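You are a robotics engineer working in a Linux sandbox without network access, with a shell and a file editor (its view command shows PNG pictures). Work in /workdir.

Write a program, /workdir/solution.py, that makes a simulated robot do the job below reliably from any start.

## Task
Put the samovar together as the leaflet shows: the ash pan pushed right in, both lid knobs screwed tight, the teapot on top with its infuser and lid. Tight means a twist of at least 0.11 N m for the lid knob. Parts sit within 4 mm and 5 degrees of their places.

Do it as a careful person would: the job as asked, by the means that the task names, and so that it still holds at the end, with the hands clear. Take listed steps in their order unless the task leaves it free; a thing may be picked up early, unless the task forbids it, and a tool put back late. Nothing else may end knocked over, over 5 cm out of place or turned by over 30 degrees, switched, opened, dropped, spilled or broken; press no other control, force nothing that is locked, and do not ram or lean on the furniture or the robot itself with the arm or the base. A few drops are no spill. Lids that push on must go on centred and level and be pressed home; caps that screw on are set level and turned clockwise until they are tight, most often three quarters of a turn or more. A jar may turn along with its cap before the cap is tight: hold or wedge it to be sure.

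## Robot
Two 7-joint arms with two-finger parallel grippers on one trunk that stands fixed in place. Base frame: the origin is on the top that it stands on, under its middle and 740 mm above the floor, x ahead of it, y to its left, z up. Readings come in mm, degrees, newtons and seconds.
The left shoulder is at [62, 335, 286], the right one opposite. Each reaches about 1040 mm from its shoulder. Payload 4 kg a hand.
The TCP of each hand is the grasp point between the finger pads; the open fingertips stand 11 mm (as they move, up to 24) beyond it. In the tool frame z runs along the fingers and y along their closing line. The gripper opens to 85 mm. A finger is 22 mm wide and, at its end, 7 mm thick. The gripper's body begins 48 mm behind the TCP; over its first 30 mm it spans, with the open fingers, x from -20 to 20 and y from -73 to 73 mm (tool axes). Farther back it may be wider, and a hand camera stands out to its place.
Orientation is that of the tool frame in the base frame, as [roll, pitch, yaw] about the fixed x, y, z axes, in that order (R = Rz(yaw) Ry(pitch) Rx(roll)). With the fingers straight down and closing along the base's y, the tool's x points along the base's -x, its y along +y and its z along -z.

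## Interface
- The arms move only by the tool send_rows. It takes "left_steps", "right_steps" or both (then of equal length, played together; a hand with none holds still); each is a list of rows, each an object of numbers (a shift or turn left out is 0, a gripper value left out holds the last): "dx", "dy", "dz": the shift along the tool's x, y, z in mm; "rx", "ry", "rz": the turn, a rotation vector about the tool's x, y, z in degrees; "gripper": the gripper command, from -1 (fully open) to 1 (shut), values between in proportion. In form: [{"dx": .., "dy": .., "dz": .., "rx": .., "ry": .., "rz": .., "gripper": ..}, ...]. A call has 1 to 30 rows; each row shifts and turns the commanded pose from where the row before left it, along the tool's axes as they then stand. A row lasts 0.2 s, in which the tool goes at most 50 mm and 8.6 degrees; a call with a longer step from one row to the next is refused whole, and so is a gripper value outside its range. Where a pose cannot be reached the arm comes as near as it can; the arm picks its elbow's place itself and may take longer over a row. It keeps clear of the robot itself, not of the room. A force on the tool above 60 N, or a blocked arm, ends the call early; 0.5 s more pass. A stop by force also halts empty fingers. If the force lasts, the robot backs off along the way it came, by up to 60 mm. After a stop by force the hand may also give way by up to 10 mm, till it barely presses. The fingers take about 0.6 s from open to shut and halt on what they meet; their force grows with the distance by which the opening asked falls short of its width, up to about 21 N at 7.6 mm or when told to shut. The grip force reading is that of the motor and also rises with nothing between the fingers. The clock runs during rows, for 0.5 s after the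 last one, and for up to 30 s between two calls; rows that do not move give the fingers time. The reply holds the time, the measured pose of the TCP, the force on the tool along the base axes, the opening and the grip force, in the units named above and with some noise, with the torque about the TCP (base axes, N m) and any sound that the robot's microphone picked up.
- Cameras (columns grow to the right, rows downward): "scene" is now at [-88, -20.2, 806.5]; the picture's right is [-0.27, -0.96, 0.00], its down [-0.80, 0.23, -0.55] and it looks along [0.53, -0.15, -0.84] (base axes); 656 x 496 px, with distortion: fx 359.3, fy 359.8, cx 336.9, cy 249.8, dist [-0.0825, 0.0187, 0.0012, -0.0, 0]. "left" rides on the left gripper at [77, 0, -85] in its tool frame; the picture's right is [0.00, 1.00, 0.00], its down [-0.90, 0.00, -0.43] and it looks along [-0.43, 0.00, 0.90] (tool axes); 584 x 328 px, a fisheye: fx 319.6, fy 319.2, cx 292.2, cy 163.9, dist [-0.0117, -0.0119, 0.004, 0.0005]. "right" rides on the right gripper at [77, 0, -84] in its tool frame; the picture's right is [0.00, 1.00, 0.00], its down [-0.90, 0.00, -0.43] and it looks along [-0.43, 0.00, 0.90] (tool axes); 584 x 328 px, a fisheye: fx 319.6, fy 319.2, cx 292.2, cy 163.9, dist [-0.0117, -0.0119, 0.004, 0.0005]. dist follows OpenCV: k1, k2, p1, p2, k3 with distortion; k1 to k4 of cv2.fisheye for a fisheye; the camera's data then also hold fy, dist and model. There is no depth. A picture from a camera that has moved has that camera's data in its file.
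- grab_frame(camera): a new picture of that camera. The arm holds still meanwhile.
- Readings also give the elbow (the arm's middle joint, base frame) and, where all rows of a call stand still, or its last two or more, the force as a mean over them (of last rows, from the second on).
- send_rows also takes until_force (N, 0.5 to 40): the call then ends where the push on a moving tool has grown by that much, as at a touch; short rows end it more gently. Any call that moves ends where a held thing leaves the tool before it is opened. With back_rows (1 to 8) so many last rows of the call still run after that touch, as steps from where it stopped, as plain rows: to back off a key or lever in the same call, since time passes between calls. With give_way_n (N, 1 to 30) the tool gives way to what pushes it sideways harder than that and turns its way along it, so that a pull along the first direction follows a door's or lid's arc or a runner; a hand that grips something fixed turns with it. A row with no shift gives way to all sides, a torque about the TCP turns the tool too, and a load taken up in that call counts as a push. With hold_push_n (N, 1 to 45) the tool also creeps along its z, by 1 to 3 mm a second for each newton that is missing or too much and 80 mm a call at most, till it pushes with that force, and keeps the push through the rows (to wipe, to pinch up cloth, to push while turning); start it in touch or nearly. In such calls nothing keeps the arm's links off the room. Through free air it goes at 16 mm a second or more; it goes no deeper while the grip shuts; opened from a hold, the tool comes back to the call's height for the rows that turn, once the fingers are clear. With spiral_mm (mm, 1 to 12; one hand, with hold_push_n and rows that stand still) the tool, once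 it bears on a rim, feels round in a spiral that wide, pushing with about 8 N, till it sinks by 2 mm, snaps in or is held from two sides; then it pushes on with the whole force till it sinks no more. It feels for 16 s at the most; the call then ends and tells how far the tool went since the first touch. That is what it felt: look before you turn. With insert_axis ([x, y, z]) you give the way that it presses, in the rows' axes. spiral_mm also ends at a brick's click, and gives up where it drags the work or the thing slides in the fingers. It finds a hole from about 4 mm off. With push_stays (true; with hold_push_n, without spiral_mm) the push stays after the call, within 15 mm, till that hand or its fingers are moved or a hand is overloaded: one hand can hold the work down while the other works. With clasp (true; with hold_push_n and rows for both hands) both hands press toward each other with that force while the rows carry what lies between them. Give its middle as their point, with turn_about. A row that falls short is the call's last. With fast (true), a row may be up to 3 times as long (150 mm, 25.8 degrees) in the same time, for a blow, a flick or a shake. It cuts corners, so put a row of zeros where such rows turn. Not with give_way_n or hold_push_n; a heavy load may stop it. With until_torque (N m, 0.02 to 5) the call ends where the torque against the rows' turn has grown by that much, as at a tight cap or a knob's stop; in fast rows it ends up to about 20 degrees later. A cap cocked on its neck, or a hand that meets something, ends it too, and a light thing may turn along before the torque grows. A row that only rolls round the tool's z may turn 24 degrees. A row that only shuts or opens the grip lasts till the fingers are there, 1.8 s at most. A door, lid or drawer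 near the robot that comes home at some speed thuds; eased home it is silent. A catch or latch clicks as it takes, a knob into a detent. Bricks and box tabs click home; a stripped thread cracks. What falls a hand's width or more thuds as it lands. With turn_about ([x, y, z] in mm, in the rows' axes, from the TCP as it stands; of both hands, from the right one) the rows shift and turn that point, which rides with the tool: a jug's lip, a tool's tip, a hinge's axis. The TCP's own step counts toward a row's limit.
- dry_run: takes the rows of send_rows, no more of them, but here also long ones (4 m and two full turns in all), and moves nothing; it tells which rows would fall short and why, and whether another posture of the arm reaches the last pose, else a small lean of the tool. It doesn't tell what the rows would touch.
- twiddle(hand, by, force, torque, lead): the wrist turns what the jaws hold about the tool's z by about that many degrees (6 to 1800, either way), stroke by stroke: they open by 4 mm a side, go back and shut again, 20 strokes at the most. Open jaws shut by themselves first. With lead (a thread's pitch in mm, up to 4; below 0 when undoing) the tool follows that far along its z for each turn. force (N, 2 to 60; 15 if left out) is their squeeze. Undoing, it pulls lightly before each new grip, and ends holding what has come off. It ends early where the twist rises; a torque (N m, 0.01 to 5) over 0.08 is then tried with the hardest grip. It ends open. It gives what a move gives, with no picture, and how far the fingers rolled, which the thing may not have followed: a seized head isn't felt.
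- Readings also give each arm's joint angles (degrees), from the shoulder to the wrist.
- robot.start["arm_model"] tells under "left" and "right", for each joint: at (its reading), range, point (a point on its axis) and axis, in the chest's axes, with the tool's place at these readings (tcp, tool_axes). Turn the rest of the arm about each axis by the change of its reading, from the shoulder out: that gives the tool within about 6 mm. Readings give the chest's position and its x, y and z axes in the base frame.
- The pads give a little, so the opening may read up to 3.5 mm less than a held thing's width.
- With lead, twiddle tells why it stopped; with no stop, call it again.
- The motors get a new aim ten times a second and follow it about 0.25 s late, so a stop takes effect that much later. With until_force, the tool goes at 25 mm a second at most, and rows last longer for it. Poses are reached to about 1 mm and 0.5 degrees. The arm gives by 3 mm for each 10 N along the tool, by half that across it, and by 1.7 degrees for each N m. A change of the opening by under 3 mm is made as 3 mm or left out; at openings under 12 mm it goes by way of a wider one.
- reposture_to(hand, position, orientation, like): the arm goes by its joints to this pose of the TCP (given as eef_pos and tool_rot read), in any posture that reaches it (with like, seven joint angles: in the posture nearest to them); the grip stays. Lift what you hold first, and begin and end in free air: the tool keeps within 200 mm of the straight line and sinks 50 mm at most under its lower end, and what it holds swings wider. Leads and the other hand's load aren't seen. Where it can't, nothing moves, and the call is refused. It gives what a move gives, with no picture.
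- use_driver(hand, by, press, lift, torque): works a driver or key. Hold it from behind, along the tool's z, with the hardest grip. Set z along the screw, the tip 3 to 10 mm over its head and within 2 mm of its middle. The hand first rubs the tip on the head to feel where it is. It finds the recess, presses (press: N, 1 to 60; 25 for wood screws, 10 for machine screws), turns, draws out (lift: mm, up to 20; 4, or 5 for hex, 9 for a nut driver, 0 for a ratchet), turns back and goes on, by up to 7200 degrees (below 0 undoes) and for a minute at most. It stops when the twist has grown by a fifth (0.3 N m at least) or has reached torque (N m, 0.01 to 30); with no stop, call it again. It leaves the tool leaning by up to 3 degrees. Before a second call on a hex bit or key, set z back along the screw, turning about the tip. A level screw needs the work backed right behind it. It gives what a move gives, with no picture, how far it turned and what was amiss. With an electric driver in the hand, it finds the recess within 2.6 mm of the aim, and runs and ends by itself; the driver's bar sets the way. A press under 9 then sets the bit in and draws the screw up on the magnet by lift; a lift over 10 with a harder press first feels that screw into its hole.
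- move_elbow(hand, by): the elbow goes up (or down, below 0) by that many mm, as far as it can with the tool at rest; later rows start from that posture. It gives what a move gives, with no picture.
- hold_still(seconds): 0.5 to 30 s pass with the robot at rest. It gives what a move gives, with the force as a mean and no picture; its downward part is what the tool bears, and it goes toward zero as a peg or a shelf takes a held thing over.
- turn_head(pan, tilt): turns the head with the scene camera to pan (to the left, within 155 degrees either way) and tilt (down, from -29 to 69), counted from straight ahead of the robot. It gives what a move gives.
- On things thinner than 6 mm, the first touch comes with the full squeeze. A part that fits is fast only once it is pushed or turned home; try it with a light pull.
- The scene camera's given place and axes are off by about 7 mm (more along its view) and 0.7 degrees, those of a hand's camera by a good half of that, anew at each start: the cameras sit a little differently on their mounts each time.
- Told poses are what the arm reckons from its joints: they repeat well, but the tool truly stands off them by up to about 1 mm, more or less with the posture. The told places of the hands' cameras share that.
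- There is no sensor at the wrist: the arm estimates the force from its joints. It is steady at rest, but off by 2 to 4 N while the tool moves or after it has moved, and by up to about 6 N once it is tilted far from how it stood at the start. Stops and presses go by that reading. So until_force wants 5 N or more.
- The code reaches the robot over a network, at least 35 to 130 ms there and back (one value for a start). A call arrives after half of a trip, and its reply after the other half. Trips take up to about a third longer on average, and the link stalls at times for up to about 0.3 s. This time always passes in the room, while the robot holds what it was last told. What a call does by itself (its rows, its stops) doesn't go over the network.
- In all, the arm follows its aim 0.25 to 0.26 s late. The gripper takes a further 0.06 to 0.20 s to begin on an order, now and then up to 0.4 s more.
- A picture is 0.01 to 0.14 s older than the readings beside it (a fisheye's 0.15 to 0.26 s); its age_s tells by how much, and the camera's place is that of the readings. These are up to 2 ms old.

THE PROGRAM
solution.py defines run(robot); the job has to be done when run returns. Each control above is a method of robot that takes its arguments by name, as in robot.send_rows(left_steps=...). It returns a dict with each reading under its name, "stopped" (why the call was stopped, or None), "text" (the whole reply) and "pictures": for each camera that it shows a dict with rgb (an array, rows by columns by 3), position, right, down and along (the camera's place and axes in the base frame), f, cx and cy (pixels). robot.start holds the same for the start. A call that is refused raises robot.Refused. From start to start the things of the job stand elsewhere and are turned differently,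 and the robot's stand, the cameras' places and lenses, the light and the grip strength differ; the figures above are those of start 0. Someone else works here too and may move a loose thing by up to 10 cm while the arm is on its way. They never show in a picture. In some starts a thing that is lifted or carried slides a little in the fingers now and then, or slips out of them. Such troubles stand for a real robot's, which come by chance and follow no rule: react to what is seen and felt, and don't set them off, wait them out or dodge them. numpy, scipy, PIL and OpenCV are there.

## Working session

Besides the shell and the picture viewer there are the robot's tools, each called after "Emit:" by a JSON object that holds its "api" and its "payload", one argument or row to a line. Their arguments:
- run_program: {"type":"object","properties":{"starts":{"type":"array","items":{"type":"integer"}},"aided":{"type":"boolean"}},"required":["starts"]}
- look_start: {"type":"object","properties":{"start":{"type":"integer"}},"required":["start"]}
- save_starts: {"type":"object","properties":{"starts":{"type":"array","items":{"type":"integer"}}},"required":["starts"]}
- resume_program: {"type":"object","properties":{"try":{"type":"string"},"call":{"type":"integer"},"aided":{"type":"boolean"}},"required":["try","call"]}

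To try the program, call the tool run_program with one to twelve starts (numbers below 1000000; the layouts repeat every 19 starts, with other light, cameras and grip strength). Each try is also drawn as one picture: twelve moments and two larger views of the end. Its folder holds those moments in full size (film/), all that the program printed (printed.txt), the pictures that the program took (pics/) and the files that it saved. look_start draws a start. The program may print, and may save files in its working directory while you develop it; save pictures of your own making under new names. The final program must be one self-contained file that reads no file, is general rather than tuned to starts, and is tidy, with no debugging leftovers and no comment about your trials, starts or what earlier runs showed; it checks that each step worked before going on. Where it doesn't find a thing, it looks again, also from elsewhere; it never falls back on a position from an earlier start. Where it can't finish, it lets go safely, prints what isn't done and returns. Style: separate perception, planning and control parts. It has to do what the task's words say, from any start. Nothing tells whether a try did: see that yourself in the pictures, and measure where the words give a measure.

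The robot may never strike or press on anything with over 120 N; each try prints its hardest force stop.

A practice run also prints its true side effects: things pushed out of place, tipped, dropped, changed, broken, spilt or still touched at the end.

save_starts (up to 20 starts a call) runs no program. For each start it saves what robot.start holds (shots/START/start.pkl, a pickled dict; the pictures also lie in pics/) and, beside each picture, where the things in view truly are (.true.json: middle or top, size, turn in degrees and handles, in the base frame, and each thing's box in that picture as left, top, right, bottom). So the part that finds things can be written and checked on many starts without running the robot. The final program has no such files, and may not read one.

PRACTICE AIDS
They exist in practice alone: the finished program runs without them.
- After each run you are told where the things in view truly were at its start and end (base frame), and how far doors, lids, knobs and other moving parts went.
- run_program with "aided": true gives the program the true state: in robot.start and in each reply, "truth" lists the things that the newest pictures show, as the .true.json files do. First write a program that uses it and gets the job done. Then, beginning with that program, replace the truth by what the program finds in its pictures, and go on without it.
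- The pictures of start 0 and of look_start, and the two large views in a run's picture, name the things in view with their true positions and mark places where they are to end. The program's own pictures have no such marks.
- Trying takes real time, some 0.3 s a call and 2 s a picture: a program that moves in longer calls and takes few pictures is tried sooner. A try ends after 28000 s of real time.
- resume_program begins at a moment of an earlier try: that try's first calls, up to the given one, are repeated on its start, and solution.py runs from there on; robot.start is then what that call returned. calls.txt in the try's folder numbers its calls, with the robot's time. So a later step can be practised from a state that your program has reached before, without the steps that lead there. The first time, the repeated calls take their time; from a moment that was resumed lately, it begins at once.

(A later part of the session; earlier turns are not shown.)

```bash
cd /workdir && cat src/g_plan.py src/h_control.py
```

```text
from d_body import *  # DEV

# ======================================================================================
# Planning
# ======================================================================================

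HOVER = 75.0  # how far back from a grip the hand looks at the part
STANDOFF = 25.0  # how far ahead of its seat a part is held for the last look
LIFT = 70.0
JOINT_WEIGHTS = np.array([1.0, 1.0, 0.8, 1.0, 0.7, 0.7, 0.5])


@dataclass
class Stance:
    """A tool pose at which something is done, with the postures on the way there and away again."""
    T: np.ndarray
    path: np.ndarray
    cost: float
    brace: "Stance" = None  # of the other hand, if that has to hold the boiler meanwhile

    @property
    def q(self):
        return self.path[0]


@dataclass
class Transfer:
    name: str
    hand: str
    grip: Grip
    pick: Stance
    place: Stance
    seated: bool
    cost: float


def other(hand):
    return HANDS[1 - HANDS.index(hand)]


def way_in(seat, boiler):
    """The offsets from its final pose through which a part comes; without a seat it is put down from above."""
    if seat is None:
        return np.array([LIFT * Z, 0 * Z])
    back = -boiler[:3, :3] @ seat.way
    if back[2] > 0.5:
        return np.array([back * (seat.depth + STANDOFF), 0 * Z])
    return np.array([back * (seat.depth + 10) + 60 * Z, back * (seat.depth + 10), 0 * Z])


def grips_for(kind, seat):
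    """The grips that may serve, the best first. A knob is screwed on from straight above."""
    return sorted((grip for grip in GRIPS[kind] if not (seat and kind == "knob" and grip.lean)), key=lambda g: g.cost)


def steps_along(offsets, step=12.0):
    return np.vstack([np.linspace(a, b, int(np.linalg.norm(b - a) / step) + 2) for a, b in zip(offsets, offsets[1:])])


def load_balls(kind, held):
    """Balls that stand for a part whose pose in the tool's frame is held."""
    return np.c_[apply(held, SHAPES[kind].skin), np.zeros(len(SHAPES[kind].skin))]


def swept_room(world, tools, balls, offsets=np.zeros((1, 3)), back=(0.0,)):
    """For each tool pose, the least gap while it goes through the offsets and back along its own axis."""
    centres = np.einsum("nij,kj->nki", tools[:, :3, :3], balls[:, :3]) + tools[:, None, :3, 3]
    shifts = offsets[None] - np.array(back)[None, :, None] * tools[:, None, :3, 2]
    return world.room(centres[:, None] + shifts[:, :, None], balls[:, 3], 12.0).min(1)


class Planner:
    """Chooses grips, postures and ways, always for one arm with the other one parked."""

    def __init__(self, arms):
        self.arms, self.parks = arms, {}
        self.random = np.random.default_rng(0)

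    def room(self, world, hand, q, balls=np.empty((0, 4)), beside=None):
        """For each posture, the least gap from the links and the tool's balls to the room and the robot."""
        arm = self.arms[hand]
        links, T = arm.link_balls(q)
        tool = np.einsum("nij,kj->nki", T[:, :3, :3], balls[:, :3]) + T[:, None, :3, 3]
        centres, radii = np.concatenate([links, tool], 1), np.r_[arm.LINKS[:, 3], balls[:, 3]]
        d = world.room(centres[:, 4:], radii[4:])
        coarse = np.flatnonzero((radii > 20) | (np.arange(len(radii)) % 6 == 0))
        centres, radii = centres[:, coarse], radii[coarse]
        beside = np.atleast_2d(self.parks[other(hand)] if beside is None else beside)
        fixed = np.vstack([self.arms[other(hand)].balls(each, 85.0) for each in beside])
        fixed = fixed[fixed[:, 3] > 10]
        apart = cdist(centres.reshape(-1, 3), fixed[:, :3]).reshape(len(links), len(radii), -1)
        d = np.minimum(d, (apart - radii[:, None] - fixed[:, 3]).min((1, 2)) - 10)
        own = np.linalg.norm(centres[:, 15:, None] - centres[:, None, :8], axis=-1)
        return np.minimum(d, (own - radii[15:, None] - radii[:8]).min((1, 2)))

    def strain(self, hand, q, near):
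        """What a posture costs for being near the joints' ends, twisted, or far from the one before."""
        return (np.maximum(0, 22 - self.arms[hand].slack(q)) + 0.06 * (np.abs(q[:, 2]) + np.abs(q[:, 4]))
                + 0.08 * np.linalg.norm((q - near) * JOINT_WEIGHTS, axis=1))

    def stance(self, world, hand, tools, tracks, costs, near, balls, beside=None):
        """The best of these tool poses. From the posture found, the arm can follow that pose's track of offsets."""
        arm, rough = self.arms[hand], []
        for T, track, cost in zip(tools, tracks, costs):
            q = arm.postures(moved(T, track[0]))
            if len(q) and all(arm.reaches(moved(T, offset)) for offset in track[1:]):
                rough.append((cost + self.strain(hand, q, near).min(), cost, T, track, q))
        best = None
        for bound, cost, T, track, q in sorted(rough, key=lambda item: item[0]):
            if best and best.cost < bound + 3:
                break
            path, good = [], np.ones(len(q), bool)
            for offset in track:
                q, done = arm.refine(q, moved(T, offset), 7)
                good &= done & (arm.slack(q) > 5)
                path.append(q)
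            if good.any():
                path = np.array(path)[:, good]
                room = self.room(world, hand, path.reshape(-1, 7), balls, beside).reshape(len(track), -1).min(0)
                total = np.mean([self.strain(hand, q, near) for q in path], 0) + 0.5 * (40 - room) + 1e3 * (room < 6)
                i = total.argmin()
                if total[i] < 1e3 and (best is None or cost + total[i] < best.cost):
                    best = Stance(T, path[:, i], cost + total[i])
        return best

    def grip_stance(self, world, hand, name, poses, grip, near, way=None):
        """How to take a part at one of these poses or, given its way in, how to bring it there and let go."""
        tools = poses @ grip.T
        keep = (tools[:, 2, 2] < 0.05) & self.arms[hand].reaches(tools)
        without, there = world.changed(**{name: None}), world.changed(**{name: poses[0]})
        carried = steps_along(np.array([LIFT * Z, 0 * Z]) if way is None else way)
        room = np.full(len(tools), np.inf)
        for scene, opening, how in ((without, grip.width, {}), (there, grip.spread, {}),
                                    (there, grip.spread, dict(back=np.linspace(8, HOVER, 6))),
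                                    (without, grip.width, dict(offsets=carried))):
            if not keep.any():
                return None
            room[keep] = np.minimum(room[keep], swept_room(scene, tools[keep], hand_balls(opening), **how))
            keep &= room > 1.0
        tools, backs = tools[keep], -HOVER * tools[keep, :3, 2]
        tracks = [[back, 0 * Z, LIFT * Z] if way is None else [*way, back] for back in backs]
        costs = 3 * np.maximum(0, 4 - room[keep]) + 0.6 * np.maximum(0, np.degrees(np.arccos(-0.999 * tools[:, 2, 2])) - 45)
        return self.stance(without, hand, tools, tracks, costs, near, np.empty((0, 4)))

    def placing(self, world, hand, name, goal, seat, grip, near):
        """How to bring a part to its goal. The pan goes in so stiffly that the other hand has to hold the boiler."""
        boiler, helper = world.things["boiler"], other(hand)
        stance = self.grip_stance(world, hand, name, alike(kind_of(name), goal), grip, near, way_in(seat, boiler))
        if stance and seat and name == "pan":
            tools = [boiler @ each.T for each in CHIMNEY]
            costs = [each.cost + 10 * abs(each.T[0, 1]) for each in CHIMNEY]
            stance.brace = self.stance(world.changed(boiler=None, pan=None), helper, tools, [[HOVER * Z, 0 * Z]] * len(tools),
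                                       costs, self.parks[helper], hand_balls(CHIMNEY[0].spread), stance.path)
            if not stance.brace:
                return None
            stance.cost += stance.brace.cost / 2
        return stance

    def transfer(self, world, name, goal, seat, postures, picks):
        """The best way to carry a part to a goal in one grip. picks keeps what is known of taking it."""
        kind, best = kind_of(name), None
        for grip in grips_for(kind, seat):
            if best and best.cost < grip.cost + 12:
                break
            for hand in HANDS:
                if (hand, grip) not in picks:
                    picks[hand, grip] = self.grip_stance(world, hand, name, alike(kind, world.things[name]), grip, postures[hand])
                pick = picks[hand, grip]
                place = pick and self.placing(world, hand, name, goal, seat, grip, pick.path[-1])
                if place:
                    parked = np.abs(postures[other(hand)] - self.parks[other(hand)]).max() < 10
                    cost = grip.cost + pick.cost + place.cost + (0 if parked else 6)
                    if best is None or cost < best.cost:
                        best = Transfer(name, hand, grip, pick, place, seat is not None, cost)
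        return best

    def free_spots(self, world, name, keep_off=()):
        """Clear places on the table to put a part down at, the handiest first."""
        grid = np.mgrid[100:800:25, -600:600:25, 0:1].reshape(3, -1).T.astype(float)
        radius = SHAPES[kind_of(name)].radius
        room = world.changed(**{name: None}).room(grid[:, None, None] + [[[0, 0, 200.0]]], 0.0, 200.0)[:, 0]
        for each, T in world.things.items():
            if each != name:
                room = np.minimum(room, cdist(grid[:, :2], apply(T, SHAPES[kind_of(each)].skin)[:, :2]).min(1))
        if len(keep_off):
            room = np.minimum(room, cdist(grid[:, :2], keep_off[:, :2]).min(1))
        room = np.minimum(room, world.inside_table(grid)) - radius
        reach = cdist(grid[:, :2], [arm.shoulder[:2] for arm in self.arms.values()])
        cost = (np.maximum(0, 110 - room) + 0.3 * np.abs(reach - 480).min(1) + 0.3 * np.maximum(0, reach - 620).max(1)
                + 0.08 * np.linalg.norm(grid - world.middle(name), axis=1) + 1e3 * ((room < 25) | (reach.min(1) < 220)))
        spots = []
        while cost.min() < 1e3 and len(spots) < 5:
            spots.append(grid[cost.argmin()])
            cost[np.linalg.norm(grid - spots[-1], axis=1) < 120] = np.inf
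        return spots

    def seat_is_free(self, world, name, goal, seat):
        """Whether the part can come to its seat at all, in whatever grip."""
        kind, way = kind_of(name), way_in(seat, world.things["boiler"])
        loose = world.changed(**dict.fromkeys([name, "boiler", *world.fitted]))
        return swept_room(loose, goal[None], load_balls(kind, np.eye(4)), steps_along(way))[0] > 5 and any(
            self.placing(world, hand, name, goal, seat, grip, self.parks[hand]) for grip in grips_for(kind, seat) for hand in HANDS)

    def put_downs(self, world, name, rest, postures, picks, keep_off=()):
        """Yields ways to put a part down on a free place so that it rests as asked."""
        kind = kind_of(name)
        yaws = [0] if REPEATS[kind] == ROUND and rest[1] % 180 == 0 else range(0, 360, 30)
        for spot in self.free_spots(world, name, keep_off):
            goals = [resting(kind, rest, *spot[:2], yaw) for yaw in yaws]
            found = [self.transfer(world, name, goal, None, postures, picks) for goal in goals]
            yield from sorted(filter(None, found), key=lambda t: t.cost)

    def next_transfer(self, world, name, goal, seat, postures):
        """Straight to the seat if that can be done well, else to a place on the table that brings it closer."""
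        if not self.seat_is_free(world, name, goal, seat):
            return None
        kind, picks = kind_of(name), {}
        direct = self.transfer(world, name, goal, seat, postures, picks)
        if direct and direct.cost < 95:
            return direct
        for first in itertools.islice(self.put_downs(world, name, RESTS[kind][0], postures, picks), 30):
            there = world.changed(**{name: first.place.T @ inverse(first.grip.T)})
            second = self.transfer(there, name, goal, seat, self.parks, {})
            if second and (direct is None or second.cost < direct.cost - 25):
                return first
        tilt = angle_between(world.things[name][:3, 2], Z)
        rests = [rest for rest in RESTS[kind][1:] if angle_between(resting(kind, rest)[:3, 2], Z) < tilt + 20]
        return direct or next((t for rest in rests for t in self.put_downs(world, name, rest, postures, picks)), None)

    def make_way(self, world, name, goal, seat, postures):
        """How to put a loose part aside that hinders this one; None if there is no such part."""
        track = np.vstack([goal[:3, 3] + steps_along(way_in(seat, world.things["boiler"]) * 2), world.middle(name)])
        apart = {each: cdist([world.middle(each)], track).min() for each in world.things
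                 if kind_of(each) in GRIPS and each not in (name, *world.fitted)}
        near = sorted((each for each in apart if apart[each] < 170), key=apart.get)
        for group in [[each] for each in near] + [near] * (len(near) > 1):
            if self.next_transfer(world.changed(**dict.fromkeys(group)), name, goal, seat, postures):
                for each, rest in ((each, rest) for each in group for rest in RESTS[kind_of(each)]):
                    for plan in self.put_downs(world, each, rest, postures, {}, track):
                        return plan
        return None

    def set_down(self, world, name, hand, grip, near):
        """How to put the part in the hand down on a free place, upright if that can be done."""
        kind, spots = kind_of(name), self.free_spots(world, name)
        for rest, spot in itertools.product(RESTS[kind], spots):
            goals = [alike(kind, resting(kind, rest, *spot[:2], yaw)) for yaw in range(0, 360, 45)]
            found = [self.grip_stance(world, hand, name, poses, grip, near, way_in(None, None)) for poses in goals]
            if any(found):
                return min(filter(None, found), key=lambda stance: stance.cost)
        return None

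    def view(self, world, hand, point, distance, near, closer=0.0):
        """A stance from which the hand's camera sees a point, and from which the hand can come that much closer."""
        aims = [(0, 0)] + list(itertools.product(range(0, 360, 45), (20, 40)))
        tools, costs = [], []
        for yaw, lean in aims:
            T = pose(point, rotation(Z, yaw)) @ turn(Y, 180 + lean) @ shift(z=-distance)
            if world.room(np.linspace(T[:3, 3], point, 20)[None, :-4], 0.0)[0] > 5:
                tools += [T @ turn(Z, roll) for roll in range(0, 360, 45)]
                costs += [lean] * 8
        tracks = [[0 * Z, closer * T[:3, 2]] for T in tools]
        return self.stance(world, hand, tools, tracks, costs, near, hand_balls(85.0))

    def route(self, world, hand, start, goal, balls, beside=None):
        """Postures to go through from start to goal, or None."""
        arm, ends = self.arms[hand], np.array([start, goal])
        at_ends = self.room(world, hand, ends, balls, beside)

        def clear(q, margin):
            allowed = (at_ends - 2 + 0.7 * cdist(q, ends, "chebyshev")).min(1)
            return self.room(world, hand, q, balls, beside) >= np.minimum(allowed, margin)

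        raised = [arm.refine(q, moved(arm.tool_pose(q), height * Z), 12) for q in ends for height in (60, 130, 220)]
        anchors = np.vstack([ends, *(q[done] for q, done in raised), self.parks.get(hand, start)])
        for margin, count, spread in ((28, 60, 15), (22, 200, 30), (12, 300, 50)):
            a, b = anchors[self.random.integers(len(anchors), size=(2, count))]
            more = np.vstack([anchors[2:], a + (b - a) * self.random.random((count, 1)) + self.random.normal(0, spread, (count, 7))])
            more = more[(arm.slack(more) > 8) & (arm.forward(more)[2][:, 2, 2] < 0)]
            nodes = np.vstack([ends, more[clear(more, margin)] if len(more) else more])
            lengths, checked = cdist(nodes * JOINT_WEIGHTS, nodes * JOINT_WEIGHTS) + 12, set()
            for _ in range(150):
                before = dijkstra(lengths, indices=1, return_predecessors=True)[1]
                path = [0]
                while path[-1] >= 0 and path[-1] != 1:
                    path.append(before[path[-1]])
                if path[-1] < 0:
                    break
                for i, j in set(zip(path, path[1:])) - checked:
                    if not clear(np.linspace(nodes[i], nodes[j], int(lengths[i, j] / 2)), margin).all():
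                        lengths[i, j] = lengths[j, i] = 0
                        break
                    checked.add((i, j))
                else:
                    return nodes[path[1:]]
        return None

    def choose_parks(self, world, postures):
        """For each arm, a posture with the hand high, close to the shoulder and away from the samovar."""
        self.parks = dict(postures)
        for hand, arm in self.arms.items():
            q = np.array([(q1, 14, 0, 66, 0, 100, np.clip(postures[hand][6], -90, 90)) for q1 in range(-120, 121, 10)], float)
            tool = arm.forward(q)[2][:, :3, 3]
            away = np.minimum(np.linalg.norm((tool - world.middle("boiler"))[:, :2], axis=1), 480)
            room = world.room(arm.link_balls(q)[0][:, 4:], 120.0)
            self.parks[hand] = q[np.argmax(away + np.minimum(np.abs(tool[:, 1]), 450) + 0.2 * tool[:, 0] + 10 * room)]
from g_plan import *  # DEV
from f_watch import *  # DEV

# ======================================================================================
# Control
# ======================================================================================


class Rig:
    """The robot's controls, with poses as matrices."""

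    def __init__(self, robot):
        self.robot, self.reading = robot, robot.start
        chest = pose(self.reading["chest position"], np.array(self.reading["chest axes"]).T)
        self.arms = {hand: Arm(self.reading["arm_model"][hand], chest) for hand in HANDS}
        self.aims = {hand: self.tool(hand) for hand in HANDS}  # the commanded poses, from which rows go on

    def call(self, control, **arguments):
        """Runs a control and returns why it stopped early, if it did."""
        try:
            self.reading = getattr(self.robot, control)(**arguments)
        except self.robot.Refused as refusal:
            raise Trouble(f"{control} was refused: {refusal}") from refusal
        return self.reading["stopped"]

    def move(self, hand, aim, control, arguments):
        stopped = self.call(control, **arguments)
        distance, angle = gap(aim, self.tool(hand))
        if not stopped and (distance > 6 or angle > 4):
            stopped = "the arm fell short"
        self.aims[hand] = self.tool(hand) if stopped else aim
        return stopped

    def posture(self, hand):
        return np.array(self.reading[f"{hand}_joint angles"], float)

    def postures(self):
        return {hand: self.posture(hand) for hand in HANDS}

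    def tool(self, hand):
        R = Rotation.from_euler("xyz", self.reading[f"{hand}_tool_rot"], degrees=True).as_matrix()
        return pose(self.reading[f"{hand}_eef_pos"], R)

    def opening(self, hand):
        return self.reading[f"{hand}_opening"]

    def force(self, hand):
        return np.array(self.reading[f"{hand}_contact_force"], float)

    def bodies(self):
        return {hand: (arm.balls(self.posture(hand), self.opening(hand)), self.tool(hand), self.opening(hand))
                for hand, arm in self.arms.items()}

    def open_to(self, hand, opening):
        self.call("send_rows", **{f"{hand}_steps": [{"gripper": float(np.clip(1 - opening / 42.5, -1, 1))}]})

    def line(self, hand, target, step=25.0, **options):
        """Moves the tool straight to a pose, by about that many mm a row."""
        start = self.aims[hand]
        distance, angle = gap(start, target)
        count = int(np.clip(np.ceil(max(distance / step, angle / 5)), 1, 30))
        poses = [between(start, target, i / count) for i in range(count + 1)]
        moves = [inverse(a) @ b for a, b in zip(poses, poses[1:])]
        rows = [dict(zip(("dx", "dy", "dz", "rx", "ry", "rz"), map(float, [*m[:3, 3], *rotvec(m[:3, :3])]))) for m in moves]
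        return self.move(hand, target, "send_rows", {f"{hand}_steps": rows, **options})

    def roll_to(self, hand, angle):
        """Turns the last joint alone to that angle."""
        return self.swing_to(hand, np.append(self.posture(hand)[:6], angle))

    def swing_to(self, hand, q):
        """Goes to a posture by the joints."""
        T = self.arms[hand].tool_pose(q)
        angles = Rotation.from_matrix(T[:3, :3]).as_euler("xyz", degrees=True)
        return self.move(hand, T, "reposture_to", dict(hand=hand, position=T[:3, 3].tolist(), orientation=angles.tolist(), like=q.tolist()))

    def twiddle(self, hand, **options):
        stopped = self.call("twiddle", hand=hand, **options)
        self.aims[hand] = self.tool(hand)
        return stopped

    def frame(self, camera):
        return self.robot.grab_frame(camera=camera)["pictures"][camera]
```

```bash
cd /workdir && cat src/i_job.py; cat dev/build.py dev/harness.py dev/x_brace.py
```

```text
from h_control import *  # DEV

# ======================================================================================
# The job
# ======================================================================================

TIGHT = 0.16  # N m
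POKES = [(0.0, 0.0)] + [(r * np.cos(a), r * np.sin(a)) for r in (1.3, 2.6) for a in np.radians([0, 180, 60, 240, 120, 300])]


@dataclass
class Load:
    """A part in the fingers. Its poses are in the tool's frame."""
    name: str
    grip: Grip
    taken: np.ndarray  # as it lay when the fingers shut
    seemed: np.ndarray  # as the camera saw it then
    held: np.ndarray  # as it lies now


def require(stopped):
    if stopped:
        raise Trouble(stopped)


class Job:
    def __init__(self, robot):
        self.rig, self.watcher = Rig(robot), Watcher()
        self.planner = Planner(self.rig.arms)
        self.hand, self.load = "left", None
        self.way_out = []  # tool poses through which the working hand gets back to free air

    @property
    def world(self):
        return self.watcher.world

    # Getting about

    def use(self, hand):
        """Parks the other arm, so that this one can work."""
        idle = other(hand)
        if gap(self.rig.tool(idle), self.rig.arms[idle].tool_pose(self.planner.parks[idle]))[0] > 30:
            self.hand = idle
            self.travel(self.planner.parks[idle])
        self.hand = hand

    def surroundings(self):
        """The world without the part in the hand, and the balls of the hand with that part."""
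        balls = hand_balls(self.rig.opening(self.hand))
        if not self.load:
            return self.world, balls
        return self.world.changed(**{self.load.name: None}), np.vstack([balls, load_balls(kind_of(self.load.name), self.load.held)])

    def travel(self, q):
        rig, hand = self.rig, self.hand
        world, balls = self.surroundings()
        path = self.planner.route(world, hand, rig.posture(hand), q, balls, rig.posture(other(hand)))
        if path is None:
            raise Trouble(f"the {hand} arm finds no free way")
        for end in path:
            start = rig.posture(hand)
            for waypoint in np.linspace(start, end, int(np.abs(end - start).max() / 70) + 2)[1:]:
                require(rig.swing_to(hand, waypoint))

    def roll_to(self, angle):
        """Turns the last joint to that angle, or as far towards it as there is room."""
        rig, hand = self.rig, self.hand
        world, balls = self.surroundings()
        q = np.linspace(rig.posture(hand), np.append(rig.posture(hand)[:6], angle), 40)
        room = self.planner.room(world, hand, q, balls, rig.posture(other(hand)))
        free = q[np.minimum.accumulate(room) > min(room[0] - 2, 8)]
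        if abs(free[-1, 6] - q[0, 6]) > 5:
            require(rig.roll_to(hand, free[-1, 6]))

    def back_out(self):
        while self.way_out:
            self.rig.line(self.hand, self.way_out.pop())

    # Looking

    def look(self, camera=None):
        if self.load:
            self.world.things[self.load.name] = self.rig.tool(self.hand) @ self.load.held
        camera = camera or self.hand
        return self.watcher.picture(camera, self.rig.frame(camera), self.rig.bodies())

    def look_at(self, point, distance=300.0):
        """Takes a picture of a point with the hand that gets there best; None if neither can."""
        views = {hand: self.planner.view(self.world, hand, point, distance, self.rig.posture(hand)) for hand in HANDS}
        if not any(views.values()):
            return None
        self.use(min((hand for hand in HANDS if views[hand]), key=lambda hand: views[hand].cost))
        self.travel(views[self.hand].q)
        return self.look()

    def get_bearings(self):
        """Finds the table, the wall and the boiler before the arms go anywhere."""
        rig, watcher = self.rig, self.watcher
        pictures = [watcher.picture(camera, data, rig.bodies()) for camera, data in rig.robot.start["pictures"].items()]
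        watcher.read_room(pictures)
        for angle in (70, -70, 0):
            if "boiler" in self.world.things and watcher.drawings > 4.5:
                break
            for hand in HANDS:
                rig.line(hand, moved(rig.aims[hand], 45 * Z))
                rig.roll_to(hand, angle)
            pictures += [self.look(camera) for camera in (*HANDS, "scene")]
            watcher.read_room(pictures)
        if "boiler" not in self.world.things:
            raise Trouble("the boiler is nowhere to be seen")
        return pictures

    def calibrate(self, hand):
        """Views the boiler from two heights and two sides, and returns the pictures."""
        rig, point = self.rig, apply(self.world.things["boiler"], (0, 0, 180))
        view = self.planner.view(self.world, hand, point, 170.0, rig.posture(hand), 100.0)
        if not view:
            return []
        self.use(hand)
        self.travel(view.q)
        side = 1 if view.q[6] > 0 else -1
        self.roll_to(side * max(70, abs(view.q[6])))
        pictures = [self.look()]
        self.watcher.sight_boiler(pictures[0])
        self.roll_to(rig.posture(hand)[6] - 170 * side)
        pictures.append(self.look())
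        self.watcher.sight_boiler(pictures[1])
        self.way_out = [rig.aims[hand]]
        require(rig.line(hand, rig.aims[hand] @ shift(z=100)))
        pictures.append(self.look())
        self.roll_to(rig.posture(hand)[6] + 170 * side)
        pictures.append(self.look())
        self.way_out = [rig.aims[hand] @ shift(z=-60)]
        self.back_out()
        self.watcher.calibrate_hand(pictures)
        return pictures

    def survey(self):
        watcher = self.watcher
        pictures = self.get_bearings()
        self.planner.choose_parks(self.world, self.rig.postures())
        close = []
        for hand in HANDS:
            close += self.calibrate(hand)
        self.use(other(self.hand))
        pictures.append(self.look("scene"))
        watcher.world = self.world.changed(lid=None)
        heads = [picture for picture in pictures if picture.camera == "scene"]
        watcher.calibrate_head(heads)
        watcher.read_room(heads + close)
        watcher.review(heads[-1])
        for picture in close[0::4] + close[1::4]:
            watcher.review(picture)
        watcher.calibrate_head(heads)
        watcher.review(heads[-1])
        if watcher.drawings < 8:
            picture = self.look_at(self.world.middle("leaflet"), 330.0)
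            watcher.read_room(heads + close + [picture] * bool(picture))
        self.planner.choose_parks(self.world, self.rig.postures())

    def search(self, name, looks):
        """Looks at the likeliest places that have not been searched, till the thing is found."""
        for _ in range(looks):
            spot = self.watcher.spot_to_search(name) if name in self.watcher.missing() else None
            if spot is None:
                break
            picture = self.look_at(spot)
            if picture:
                self.watcher.review(picture)
            self.watcher.give_up_on(spot)

    # Handling

    def grip_pose(self, plan):
        """The tool's pose for the planned grip on the part as it now lies."""
        name, grip = plan.name, plan.grip
        if name in self.watcher.lost:
            raise Trouble(f"the {name} has gone")
        T = nearest_alike(kind_of(name), self.world.things[name], plan.pick.T @ inverse(grip.T)) @ grip.T
        distance, angle = gap(T, plan.pick.T)
        if distance > 20 or angle > 15 or swept_room(self.world, T[None], hand_balls(grip.spread))[0] < 0:
            raise Trouble(f"the {name} lies otherwise than planned")
        return T

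    def take(self, plan):
        rig, watcher, hand, name, grip = self.rig, self.watcher, plan.hand, plan.name, plan.grip
        self.use(hand)
        rig.open_to(hand, grip.spread)
        self.travel(plan.pick.q)
        pictures = [self.look()]
        watcher.review(pictures[0])
        T = self.grip_pose(plan)
        self.way_out = [T @ shift(z=-HOVER)]
        require(rig.line(hand, T @ shift(z=-50)) or rig.line(hand, T @ shift(z=-28), 5, until_force=8))
        pictures.append(self.look())
        watcher.measure(pictures, name)
        T = self.grip_pose(plan)
        require(rig.line(hand, T @ shift(z=-20)) or rig.line(hand, T, 5, until_force=8))
        rig.open_to(hand, 0)
        if abs(rig.opening(hand) - grip.width) > 4:
            rig.open_to(hand, grip.spread)
            watcher.lose(name, fell=True)
            raise Trouble(f"the fingers missed the {name}")
        tool = rig.tool(hand)
        off = inverse(tool) @ T
        held = shift(off[0, 3], 0, off[2, 3]) @ turn(Y, rotvec(off[:3, :3])[1]) @ inverse(grip.T)
        self.load = Load(name, grip, held, held, held)
        self.load.seemed = None if grip.blind else watcher.in_fingers(self.look(), name, tool, held)
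        self.way_out = []
        require(rig.line(hand, moved(rig.aims[hand], 15 * Z), 5) or rig.line(hand, moved(rig.aims[hand], (LIFT - 15) * Z)))

    def check_load(self, picture):
        """Finds out whether the part is still in the fingers, and how it lies there."""
        load, tool = self.load, self.rig.tool(self.hand)
        if self.rig.opening(self.hand) < 5:
            raise Trouble(f"the {load.name} slipped out")
        first = load.taken if load.seemed is None else load.seemed
        seems = not load.grip.blind and self.watcher.in_fingers(picture, load.name, tool, load.held @ inverse(load.taken) @ first)
        if seems is not None and seems is not False:
            slid = self.watcher.apart(picture, load.name, tool @ first, tool @ seems) > 0.7
            load.held = seems @ inverse(first) @ load.taken if slid else load.taken
            self.world.things[load.name] = tool @ load.held

    def tool_for(self, goal):
        """The tool's pose, near its present one, that brings the part in the fingers to a goal."""
        load = self.load
        return nearest_alike(kind_of(load.name), goal, self.rig.tool(self.hand) @ load.held) @ inverse(load.held)

    def let_go(self):
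        """Opens the fingers and backs off; returns two pictures of the part."""
        rig, hand, load = self.rig, self.hand, self.load
        self.world.things[load.name] = rig.tool(hand) @ load.held
        self.load, self.way_out = None, [rig.tool(hand) @ shift(z=-HOVER)]
        rig.open_to(hand, load.grip.spread)
        require(rig.line(hand, rig.aims[hand] @ shift(z=-28), 10))
        pictures = [self.look()]
        self.back_out()
        return pictures + [self.look()]

    def put_down(self, stance):
        """Sets the part in the fingers down on the table."""
        rig, hand, load = self.rig, self.hand, self.load
        goal = stance.T @ inverse(load.grip.T)
        self.travel(stance.q)
        self.check_load(self.look())
        T = self.tool_for(goal)
        self.way_out = [moved(T, LIFT * Z)]
        require(rig.line(hand, moved(T, 10 * Z)))
        rig.line(hand, moved(T, -5 * Z), 1.5, until_force=6)
        pictures = self.let_go()
        self.world.things[load.name] = pose([*self.world.things[load.name][:2, 3], goal[2, 3]], goal[:3, :3])
        self.watcher.fallen.add(kind_of(load.name))
        self.watcher.measure(pictures, load.name)

    def aim_at(self, seat):
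        """Looks at the part in the fingers and at its seat; returns the tool's pose that seats it."""
        picture = self.look()
        self.check_load(picture)
        boiler = self.world.things["boiler"]
        self.watcher.follow_samovar(picture, apply(boiler, seat.place - np.multiply(seat.way, seat.depth * (seat.way[2] < 0))))
        return self.tool_for(self.world.goal(seat))

    def insert(self, seat, T):
        """Feels the part into its seat, trying a little aside when it bears too early."""
        rig, hand = self.rig, self.hand
        for dx, dy in POKES:
            aim = moved(T, (dx, dy, 0))
            require(rig.line(hand, moved(aim, (seat.depth + 3) * Z), 10))
            stages = [(seat.depth - 6, 1.5), (4, 4.5)] * (seat.depth > 15) + [(-3, 1.5)]
            any(rig.line(hand, moved(aim, height * Z), step, until_force=6) for height, step in stages)
            if rig.tool(hand)[2, 3] - T[2, 3] < seat.slack:
                return
            require(rig.line(hand, moved(rig.aims[hand], (T[2, 3] + seat.depth + 3 - rig.tool(hand)[2, 3]) * Z), 10))
        raise Trouble(f"the {seat.name} does not go in")

    def screw_on(self):
        rig, hand = self.rig, self.hand
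        for _ in range(4):
            if rig.twiddle(hand, by=1080, torque=TIGHT, lead=1.0, force=20):
                return
        raise Trouble("the knob does not get tight")

    def slide_in(self, seat, T):
        """Slides the pan into its slot, trying higher and lower when it bears too early."""
        rig, hand = self.rig, self.hand
        way = self.world.things["boiler"][:3, :3] @ seat.way
        self.way_out.append(moved(T, 1.5 * Z - (seat.depth + 10) * way))
        for lift in (1.5, 4.0, -0.5):
            require(rig.line(hand, self.way_out[-1], 10))
            T = self.aim_at(seat)
            require(rig.line(hand, moved(T, lift * Z - (seat.depth + 3) * way)))
            stages = [(seat.depth - 14, 1.5), (5, 3.0), (-2, 1.5)]
            any(rig.line(hand, moved(T, lift * Z - short * way), step, until_force=5) for short, step in stages)
            if (T - rig.tool(hand))[:3, 3] @ way < seat.slack:
                rig.line(hand, moved(rig.aims[hand], -lift * Z), 1.5, until_force=5)
                return
        raise Trouble("the pan does not go in")

    def fit_in(self, stance, seat):
        rig, hand, kind = self.rig, self.hand, kind_of(seat.name)
        self.travel(stance.q)
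        self.way_out = [rig.aims[hand]]
        T = self.aim_at(seat)
        if gap(T, stance.T)[0] > 40:
            raise Trouble("the samovar stands elsewhere")
        if kind == "pan":
            self.slide_in(seat, T)
        else:
            if kind == "knob":
                require(rig.line(hand, moved(T, (seat.depth + 15) * Z)))
                self.roll_to(-150 * rig.arms[hand].clockwise)
                T = self.tool_for(self.world.goal(seat))
            require(rig.line(hand, moved(T, (seat.depth + 6) * Z)))
            self.insert(seat, self.aim_at(seat))
            if kind == "knob":
                self.screw_on()
        pictures = self.let_go()
        self.watcher.follow_samovar(pictures[-1])
        if not self.watcher.inspect(pictures, seat.name):
            self.watcher.lose(seat.name, fell=True)
            raise Trouble(f"the {seat.name} is not on its seat")
        goal = self.world.goal(seat)
        seen = nearest_alike(kind, self.world.things[seat.name], goal)
        distance, angle = gap(seen, goal)
        if distance > 3.5 or angle > 4.5:
            raise Trouble(f"the {seat.name} sits {distance:.0f} mm and {angle:.0f} degrees off")
        self.world.things[seat.name] = pose([*seen[:2, 3], goal[2, 3]], swing(seen[:3, 2], Z) @ seen[:3, :3])
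        self.world.fitted.append(seat.name)

    def recover(self):
        """Gets the working hand back to free air and empties it."""
        rig, hand, load = self.rig, self.hand, self.load
        if load and rig.opening(hand) < 5:
            self.world.things[load.name] = resting(kind_of(load.name), (0, 0), *rig.tool(hand)[:2, 3])
            self.watcher.lose(load.name, fell=True)
            self.load = None
        self.back_out()
        if self.load:
            load.grip = Grip(inverse(load.held), load.grip.width, load.grip.lean, load.grip.spread, 0.0)
            stance = self.planner.set_down(self.world, load.name, hand, load.grip, rig.posture(hand))
            if not stance:
                raise Trouble(f"there is no place to put the {load.name} down")
            self.put_down(stance)

    def advance(self, seat):
        """Does one transfer towards getting a part on its seat."""
        watcher, name = self.watcher, seat.name
        watcher.review(self.look("scene"))
        for each in watcher.missing():
            self.search(each, 12 if each == name else 2)
        if name in watcher.missing():
            watcher.lose(name, fell=True)
            raise Trouble(f"the {name} is nowhere to be seen")
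        question = self.world, name, self.world.goal(seat), seat, self.rig.postures()
        plan = self.planner.next_transfer(*question) or self.planner.make_way(*question)
        if not plan:
            raise Trouble(f"there is no way to bring the {name} to its seat")
        self.take(plan)
        if plan.seated:
            self.fit_in(plan.place, seat)
        else:
            self.put_down(plan.place)

    def fit(self, seat):
        for _ in range(10):
            try:
                self.recover()
                self.advance(seat)
            except Trouble as trouble:
                print(f"{seat.name}: {trouble}")
            if seat.name in self.world.fitted:
                return
        raise Trouble(f"the {seat.name} could not be fitted")

    def assemble(self):
        self.survey()
        for seat in SEATS:
            self.fit(seat)
        self.use(other(self.hand))


def run(robot):
    job = Job(robot)
    try:
        job.assemble()
    except Trouble as trouble:
        print(trouble)
    undone = [seat.name for seat in SEATS if seat.name not in job.world.fitted]
    print("Not done: " + ", ".join(undone) if undone else "The samovar is assembled.")
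# build.py [dev]  -> solution.py ; with 'dev' appends the tracing harness
import sys,glob
parts=[]
for f in sorted(glob.glob('/workdir/src/[a-z]_*.py')):
    parts.append(''.join(l for l in open(f) if not l.rstrip().endswith('# DEV')).strip('\n'))
s='\n\n\n'.join(parts)+'\n'
if len(sys.argv)>1:
    s+="\n\nimport sys\nsys.path.insert(0,'/workdir/dev')\nimport harness\nrun=harness.wrap(globals(),%r)\n"%(sys.argv[2:],)
open('/workdir/solution.py','w').write(s);print(len(s.splitlines()),'lines')
# tracing + recording of all robot replies (for offline replay)
import pickle,time,json,warnings,numpy as np,traceback,sys,zlib
np.set_printoptions(suppress=True,linewidth=220,precision=2)
NAMES={'samovar boiler':'boiler','ash pan':'pan','tap handle':'handle','charcoal insert':'insert','boiler lid':'lid','teapot ring':'ring','enamel teapot':'teapot','tea infuser':'infuser','teapot lid':'potlid','lid knob':'knob','small parts block':'block','samovar leaflet':'leaflet'}
class Rec:
    def __init__(s,robot,record):
        s.r=robot;s.start=robot.start;s.Refused=robot.Refused;s.f=open('rec.pkl','wb') if record else None;s.n=0;s.truth=robot.start.get('truth');s.put(('start',{},robot.start))
    def put(s,x):
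        if s.f: pickle.dump(x,s.f);s.f.flush()
    def __getattr__(s,k):
        def f(**a):
            s.n+=1
            try: r=getattr(s.r,k)(**a)
            except s.Refused as e: s.put((k,a,str(e)));raise
            s.put((k,a,r))
            if k=='grab_frame': s.truth=r.get('truth')
            return r
        return f
def wrap(G,opts,record=True):
    g=type('G',(),{})();g.__dict__=G;run0=G['run'];S={}
    def P(*a): print('[%d t%.0f c%.0f]'%(S['rec'].n,S['job'].rig.reading['time_s'],time.process_time()-S['c0']),*a,flush=True)
    def after(cls,name,fn):
        f=getattr(cls,name)
        def w(self,*a,**k):
            r=f(self,*a,**k)
            try: fn(self,r,*a,**k)
            except Exception: traceback.print_exc(file=sys.stdout)
            return r
        setattr(cls,name,w)
    def before(cls,name,fn):
        f=getattr(cls,name)
        def w(self,*a,**k):
            fn(self,*a,**k);return f(self,*a,**k)
        setattr(cls,name,w)
    def vec(T): return np.r_[T[:3,3],g.rotvec(T[:3,:3])]
    def tr(name,T=None):
        t=S['rec'].truth;w=S['job'].world
        if not t or (T is None and name not in w.things): return ''
        T=w.things[name] if T is None else T;k=g.kind_of(name);c=g.apply(T,g.SHAPES[k].centre)
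        L=[x for x in t if NAMES.get(x['name'])==k]
        if not L: return ''
        x=min(L,key=lambda x:np.linalg.norm(c-x['centre']))
        return '<%s est-true %s yaw %s tilt %.1f/%s>'%(name,(c-x['centre']).round(1),'%.1f'%g.wrap(g.heading(T[:3,0])-x['yaw'],360/g.REPEATS[k]) if g.REPEATS[k]<24 else '-',g.angle_between(T[:3,2],g.Z),x['tilt'])
    G['P'],G['tr'],G['S']=P,tr,S
    before(g.Job,'__init__',lambda j,r:S.update(job=j))
    def mv(rig,r,hand,aim,control,args):
        T=rig.tool(hand);rd=rig.reading;guard='until_force' in args or 'until_torque' in args
        q=np.array(args['like']) if 'like' in args else None
        if r or guard or rd.get('heard') or (q is not None and np.abs(rig.posture(hand)-q).max()>8):
            P('   ',control[:4],hand,'at',T[:3,3].round(1),'err',(T[:3,3]-aim[:3,3]).round(1),'F',rig.force(hand),'op',rig.opening(hand),rd.get('heard') or '',(r or '')[:70],'' if q is None else (q.round(),rig.posture(hand).round()))
    after(g.Rig,'move',mv)
    after(g.Rig,'twiddle',lambda rig,r,hand,**k:P('    twiddle',rig.tool(hand)[:3,3],rig.posture(hand).round(),{k:v for k,v in rig.reading.items() if not k.startswith(('left','right','chest','text','pictures','truth','head '))}))
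    W=g.Watcher
    after(W,'read_room',lambda w,r,p:P('room',w.world.table[1]*2,'drawings %.1f'%w.drawings,w.world.things['leaflet'][:2,3].round(),tr('leaflet'),tr('boiler')))
    after(W,'calibrate_hand',lambda w,r,p:P('mount',p[0].camera,vec(w.mounts[p[0].camera]),[round(g.judge(x,w.world.things,'boiler').quality,2) for x in p],tr('boiler')))
    after(W,'calibrate_head',lambda w,r,p:P('mount scene',vec(w.mounts['scene'])))
    def rv0(w,p,*a): S['old']=dict(w.world.things)
    def rv(w,r,p,*a):
        ch=['%s %s'%(n,'new' if n not in S['old'] else '%.0f'%np.linalg.norm(g.apply(S['old'][n],g.SHAPES[g.kind_of(n)].centre)-w.world.middle(n))) for n,T in w.world.things.items() if n not in S['old'] or np.linalg.norm(g.apply(S['old'][n],g.SHAPES[g.kind_of(n)].centre)-w.world.middle(n))>6]
        if ch or w.missing(): P('  review',p.camera,'changed',ch,'missing',w.missing())
    before(W,'review',rv0);after(W,'review',rv)
    def qs(w,ps,n): return ' '.join('%.2f/%.2f/%.2f'%(v.share,v.edges,v.colours) for v in (g.judge(p,w.world.things,n) for p in ps))
    after(W,'measure',lambda w,r,ps,n:P('  measure',n,w.world.middle(n).round(1),qs(w,ps,n),tr(n)))
    def ins(w,r,ps,n):
        seat=[s for s in g.SEATS if s.name==n][0];goal=w.world.goal(seat);T=g.nearest_alike(g.kind_of(n),w.world.things[n],goal)
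        P('  inspect',n,r,'off',vec(g.inverse(goal)@T),qs(w,ps,n),tr(n))
    after(W,'inspect',ins)
    def fs0(w,*a): S['b']=w.world.things['boiler']
    before(W,'follow_samovar',fs0)
    after(W,'follow_samovar',lambda w,r,p,f=None:P('  samovar moved',vec(g.inverse(S['b'])@w.world.things['boiler'])[[0,1,5]],qs(w,[p],'lid' if 'lid' in w.world.fitted else 'boiler'),tr('boiler')))
    def inf(w,r,p,n,tool,held):
        if r is None: P('  in fingers',n,'unseen',tr(n));return
        l=S['job'].load;s=g.shift(z=15);v=g.judge(p,{**w.world.things,n:tool@r},n)
        P('  in fingers',n,vec(g.inverse(s)@r@g.inverse(l.taken)@s),'px %.2f'%w.apart(p,n,tool@(l.taken if l.seemed is None else l.seemed),tool@r),'%.2f/%.2f/%.2f'%(v.share,v.edges,v.colours),'op',S['job'].rig.opening(S['job'].hand),tr(n,tool@l.taken))
    after(W,'in_fingers',inf)
    before(g.Job,'take',lambda j,t:P('TAKE',t.name,t.hand,'seat' if t.seated else 'table %s'%t.place.T[:2,3].round(),'lean',t.grip.lean,'w',t.grip.width,'cost %.0f'%t.cost,t.pick.q.round(),t.place.q.round()))
    before(g.Job,'look_at',lambda j,p,*a:P('LOOK AT',p))
    after(g.Job,'insert',lambda j,r,seat,T:P('  inserted',seat.name,'short %.1f'%(j.rig.tool(j.hand)[2,3]-T[2,3])))
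    def run(robot):
        warnings.simplefilter('ignore');S['c0']=time.process_time();S['rec']=Rec(robot,record);t0=time.time()
        for o in opts: exec(open(o).read() if o.endswith('.py') else o,G)
        try: run0(S['rec'])
        except Exception: traceback.print_exc(file=sys.stdout)
        P('END real %.0f s'%(time.time()-t0))
    return run
def _assemble(self):
    import simplan
    w0=simplan.world_of(2);w=self.watcher.world;rig=self.rig;robot=rig.robot
    w.things.update(w0.things);w.table=w0.table;w.things['insert']=shift(300,-74,0);del w.things['pan']
    self.planner.parks=rig.postures()
    t=[x for x in robot.grab_frame(camera='scene')['truth'] if x['name']=='samovar boiler'][0];Bo=w.things['boiler']=simplan.truth_pose(t);self.hand='left'
    grip=grips_at((0,0,168),44.6,[(10,0)],(0,180),[0])[::2]
    tools=[Bo@g.T for g in grip]
    st=self.planner.stance(w,'left',tools,[[75*Z,0*Z]]*2,[0,0],rig.posture('left'),np.empty((0,4)))
    P(st.q,st.cost,self.planner.room(w,'left',st.q[None],hand_balls(60)))
    rig.open_to('left',60);self.travel(st.q);self.look();rig.line('left',st.T,5,until_force=8);rig.open_to('left',0);P(rig.opening('left'),rig.force('left'))
    for i in range(8):
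        rig.line('left',moved(rig.aims['left'],-1.5*Z));P(rig.tool('left')[:3,3],rig.force('left'))
        if rig.force('left')[2]>24: break
    self.look()
    h='right';R=rig.tool(h)[:3,:3];B=Bo[:3,:3];p0=rig.tool(h)[:3,3];p1=rig.tool('left')[:3,3]
    def go(v,look=False):
        d=R.T@B@np.array(v,float)
        r=robot.send_rows(**{h+'_steps':[dict(dx=d[0],dy=d[1],dz=d[2]),{},{},{}]})
        s=''
        if look:
            t={x['name']:x for x in robot.grab_frame(camera='scene')['truth']+robot.grab_frame(camera=h)['truth']};b,p=t['samovar boiler'],t['ash pan']
            s=(b['centre'],b['yaw'],b['tilt'],(np.array(p['centre'])-b['centre'])@B,p['yaw'],p['tilt'])
        print((np.array(r[h+'_eef_pos'])-p0)@B,'F',np.array(r[h+'_contact_force'])@B,'R',(np.array(r['left_eef_pos'])-p1)@B,np.array(r['left_contact_force'])@B,r.get('heard'),r['stopped'],*s)
        return abs((np.array(r[h+'_contact_force'])@B)[1])>45
    go((0,0,0),True)
    for i in range(40):
        if go((0,2.5,0),i%2): break
    for i in range(4): go((0,-3,0),True)
Job.assemble=_assemble
```

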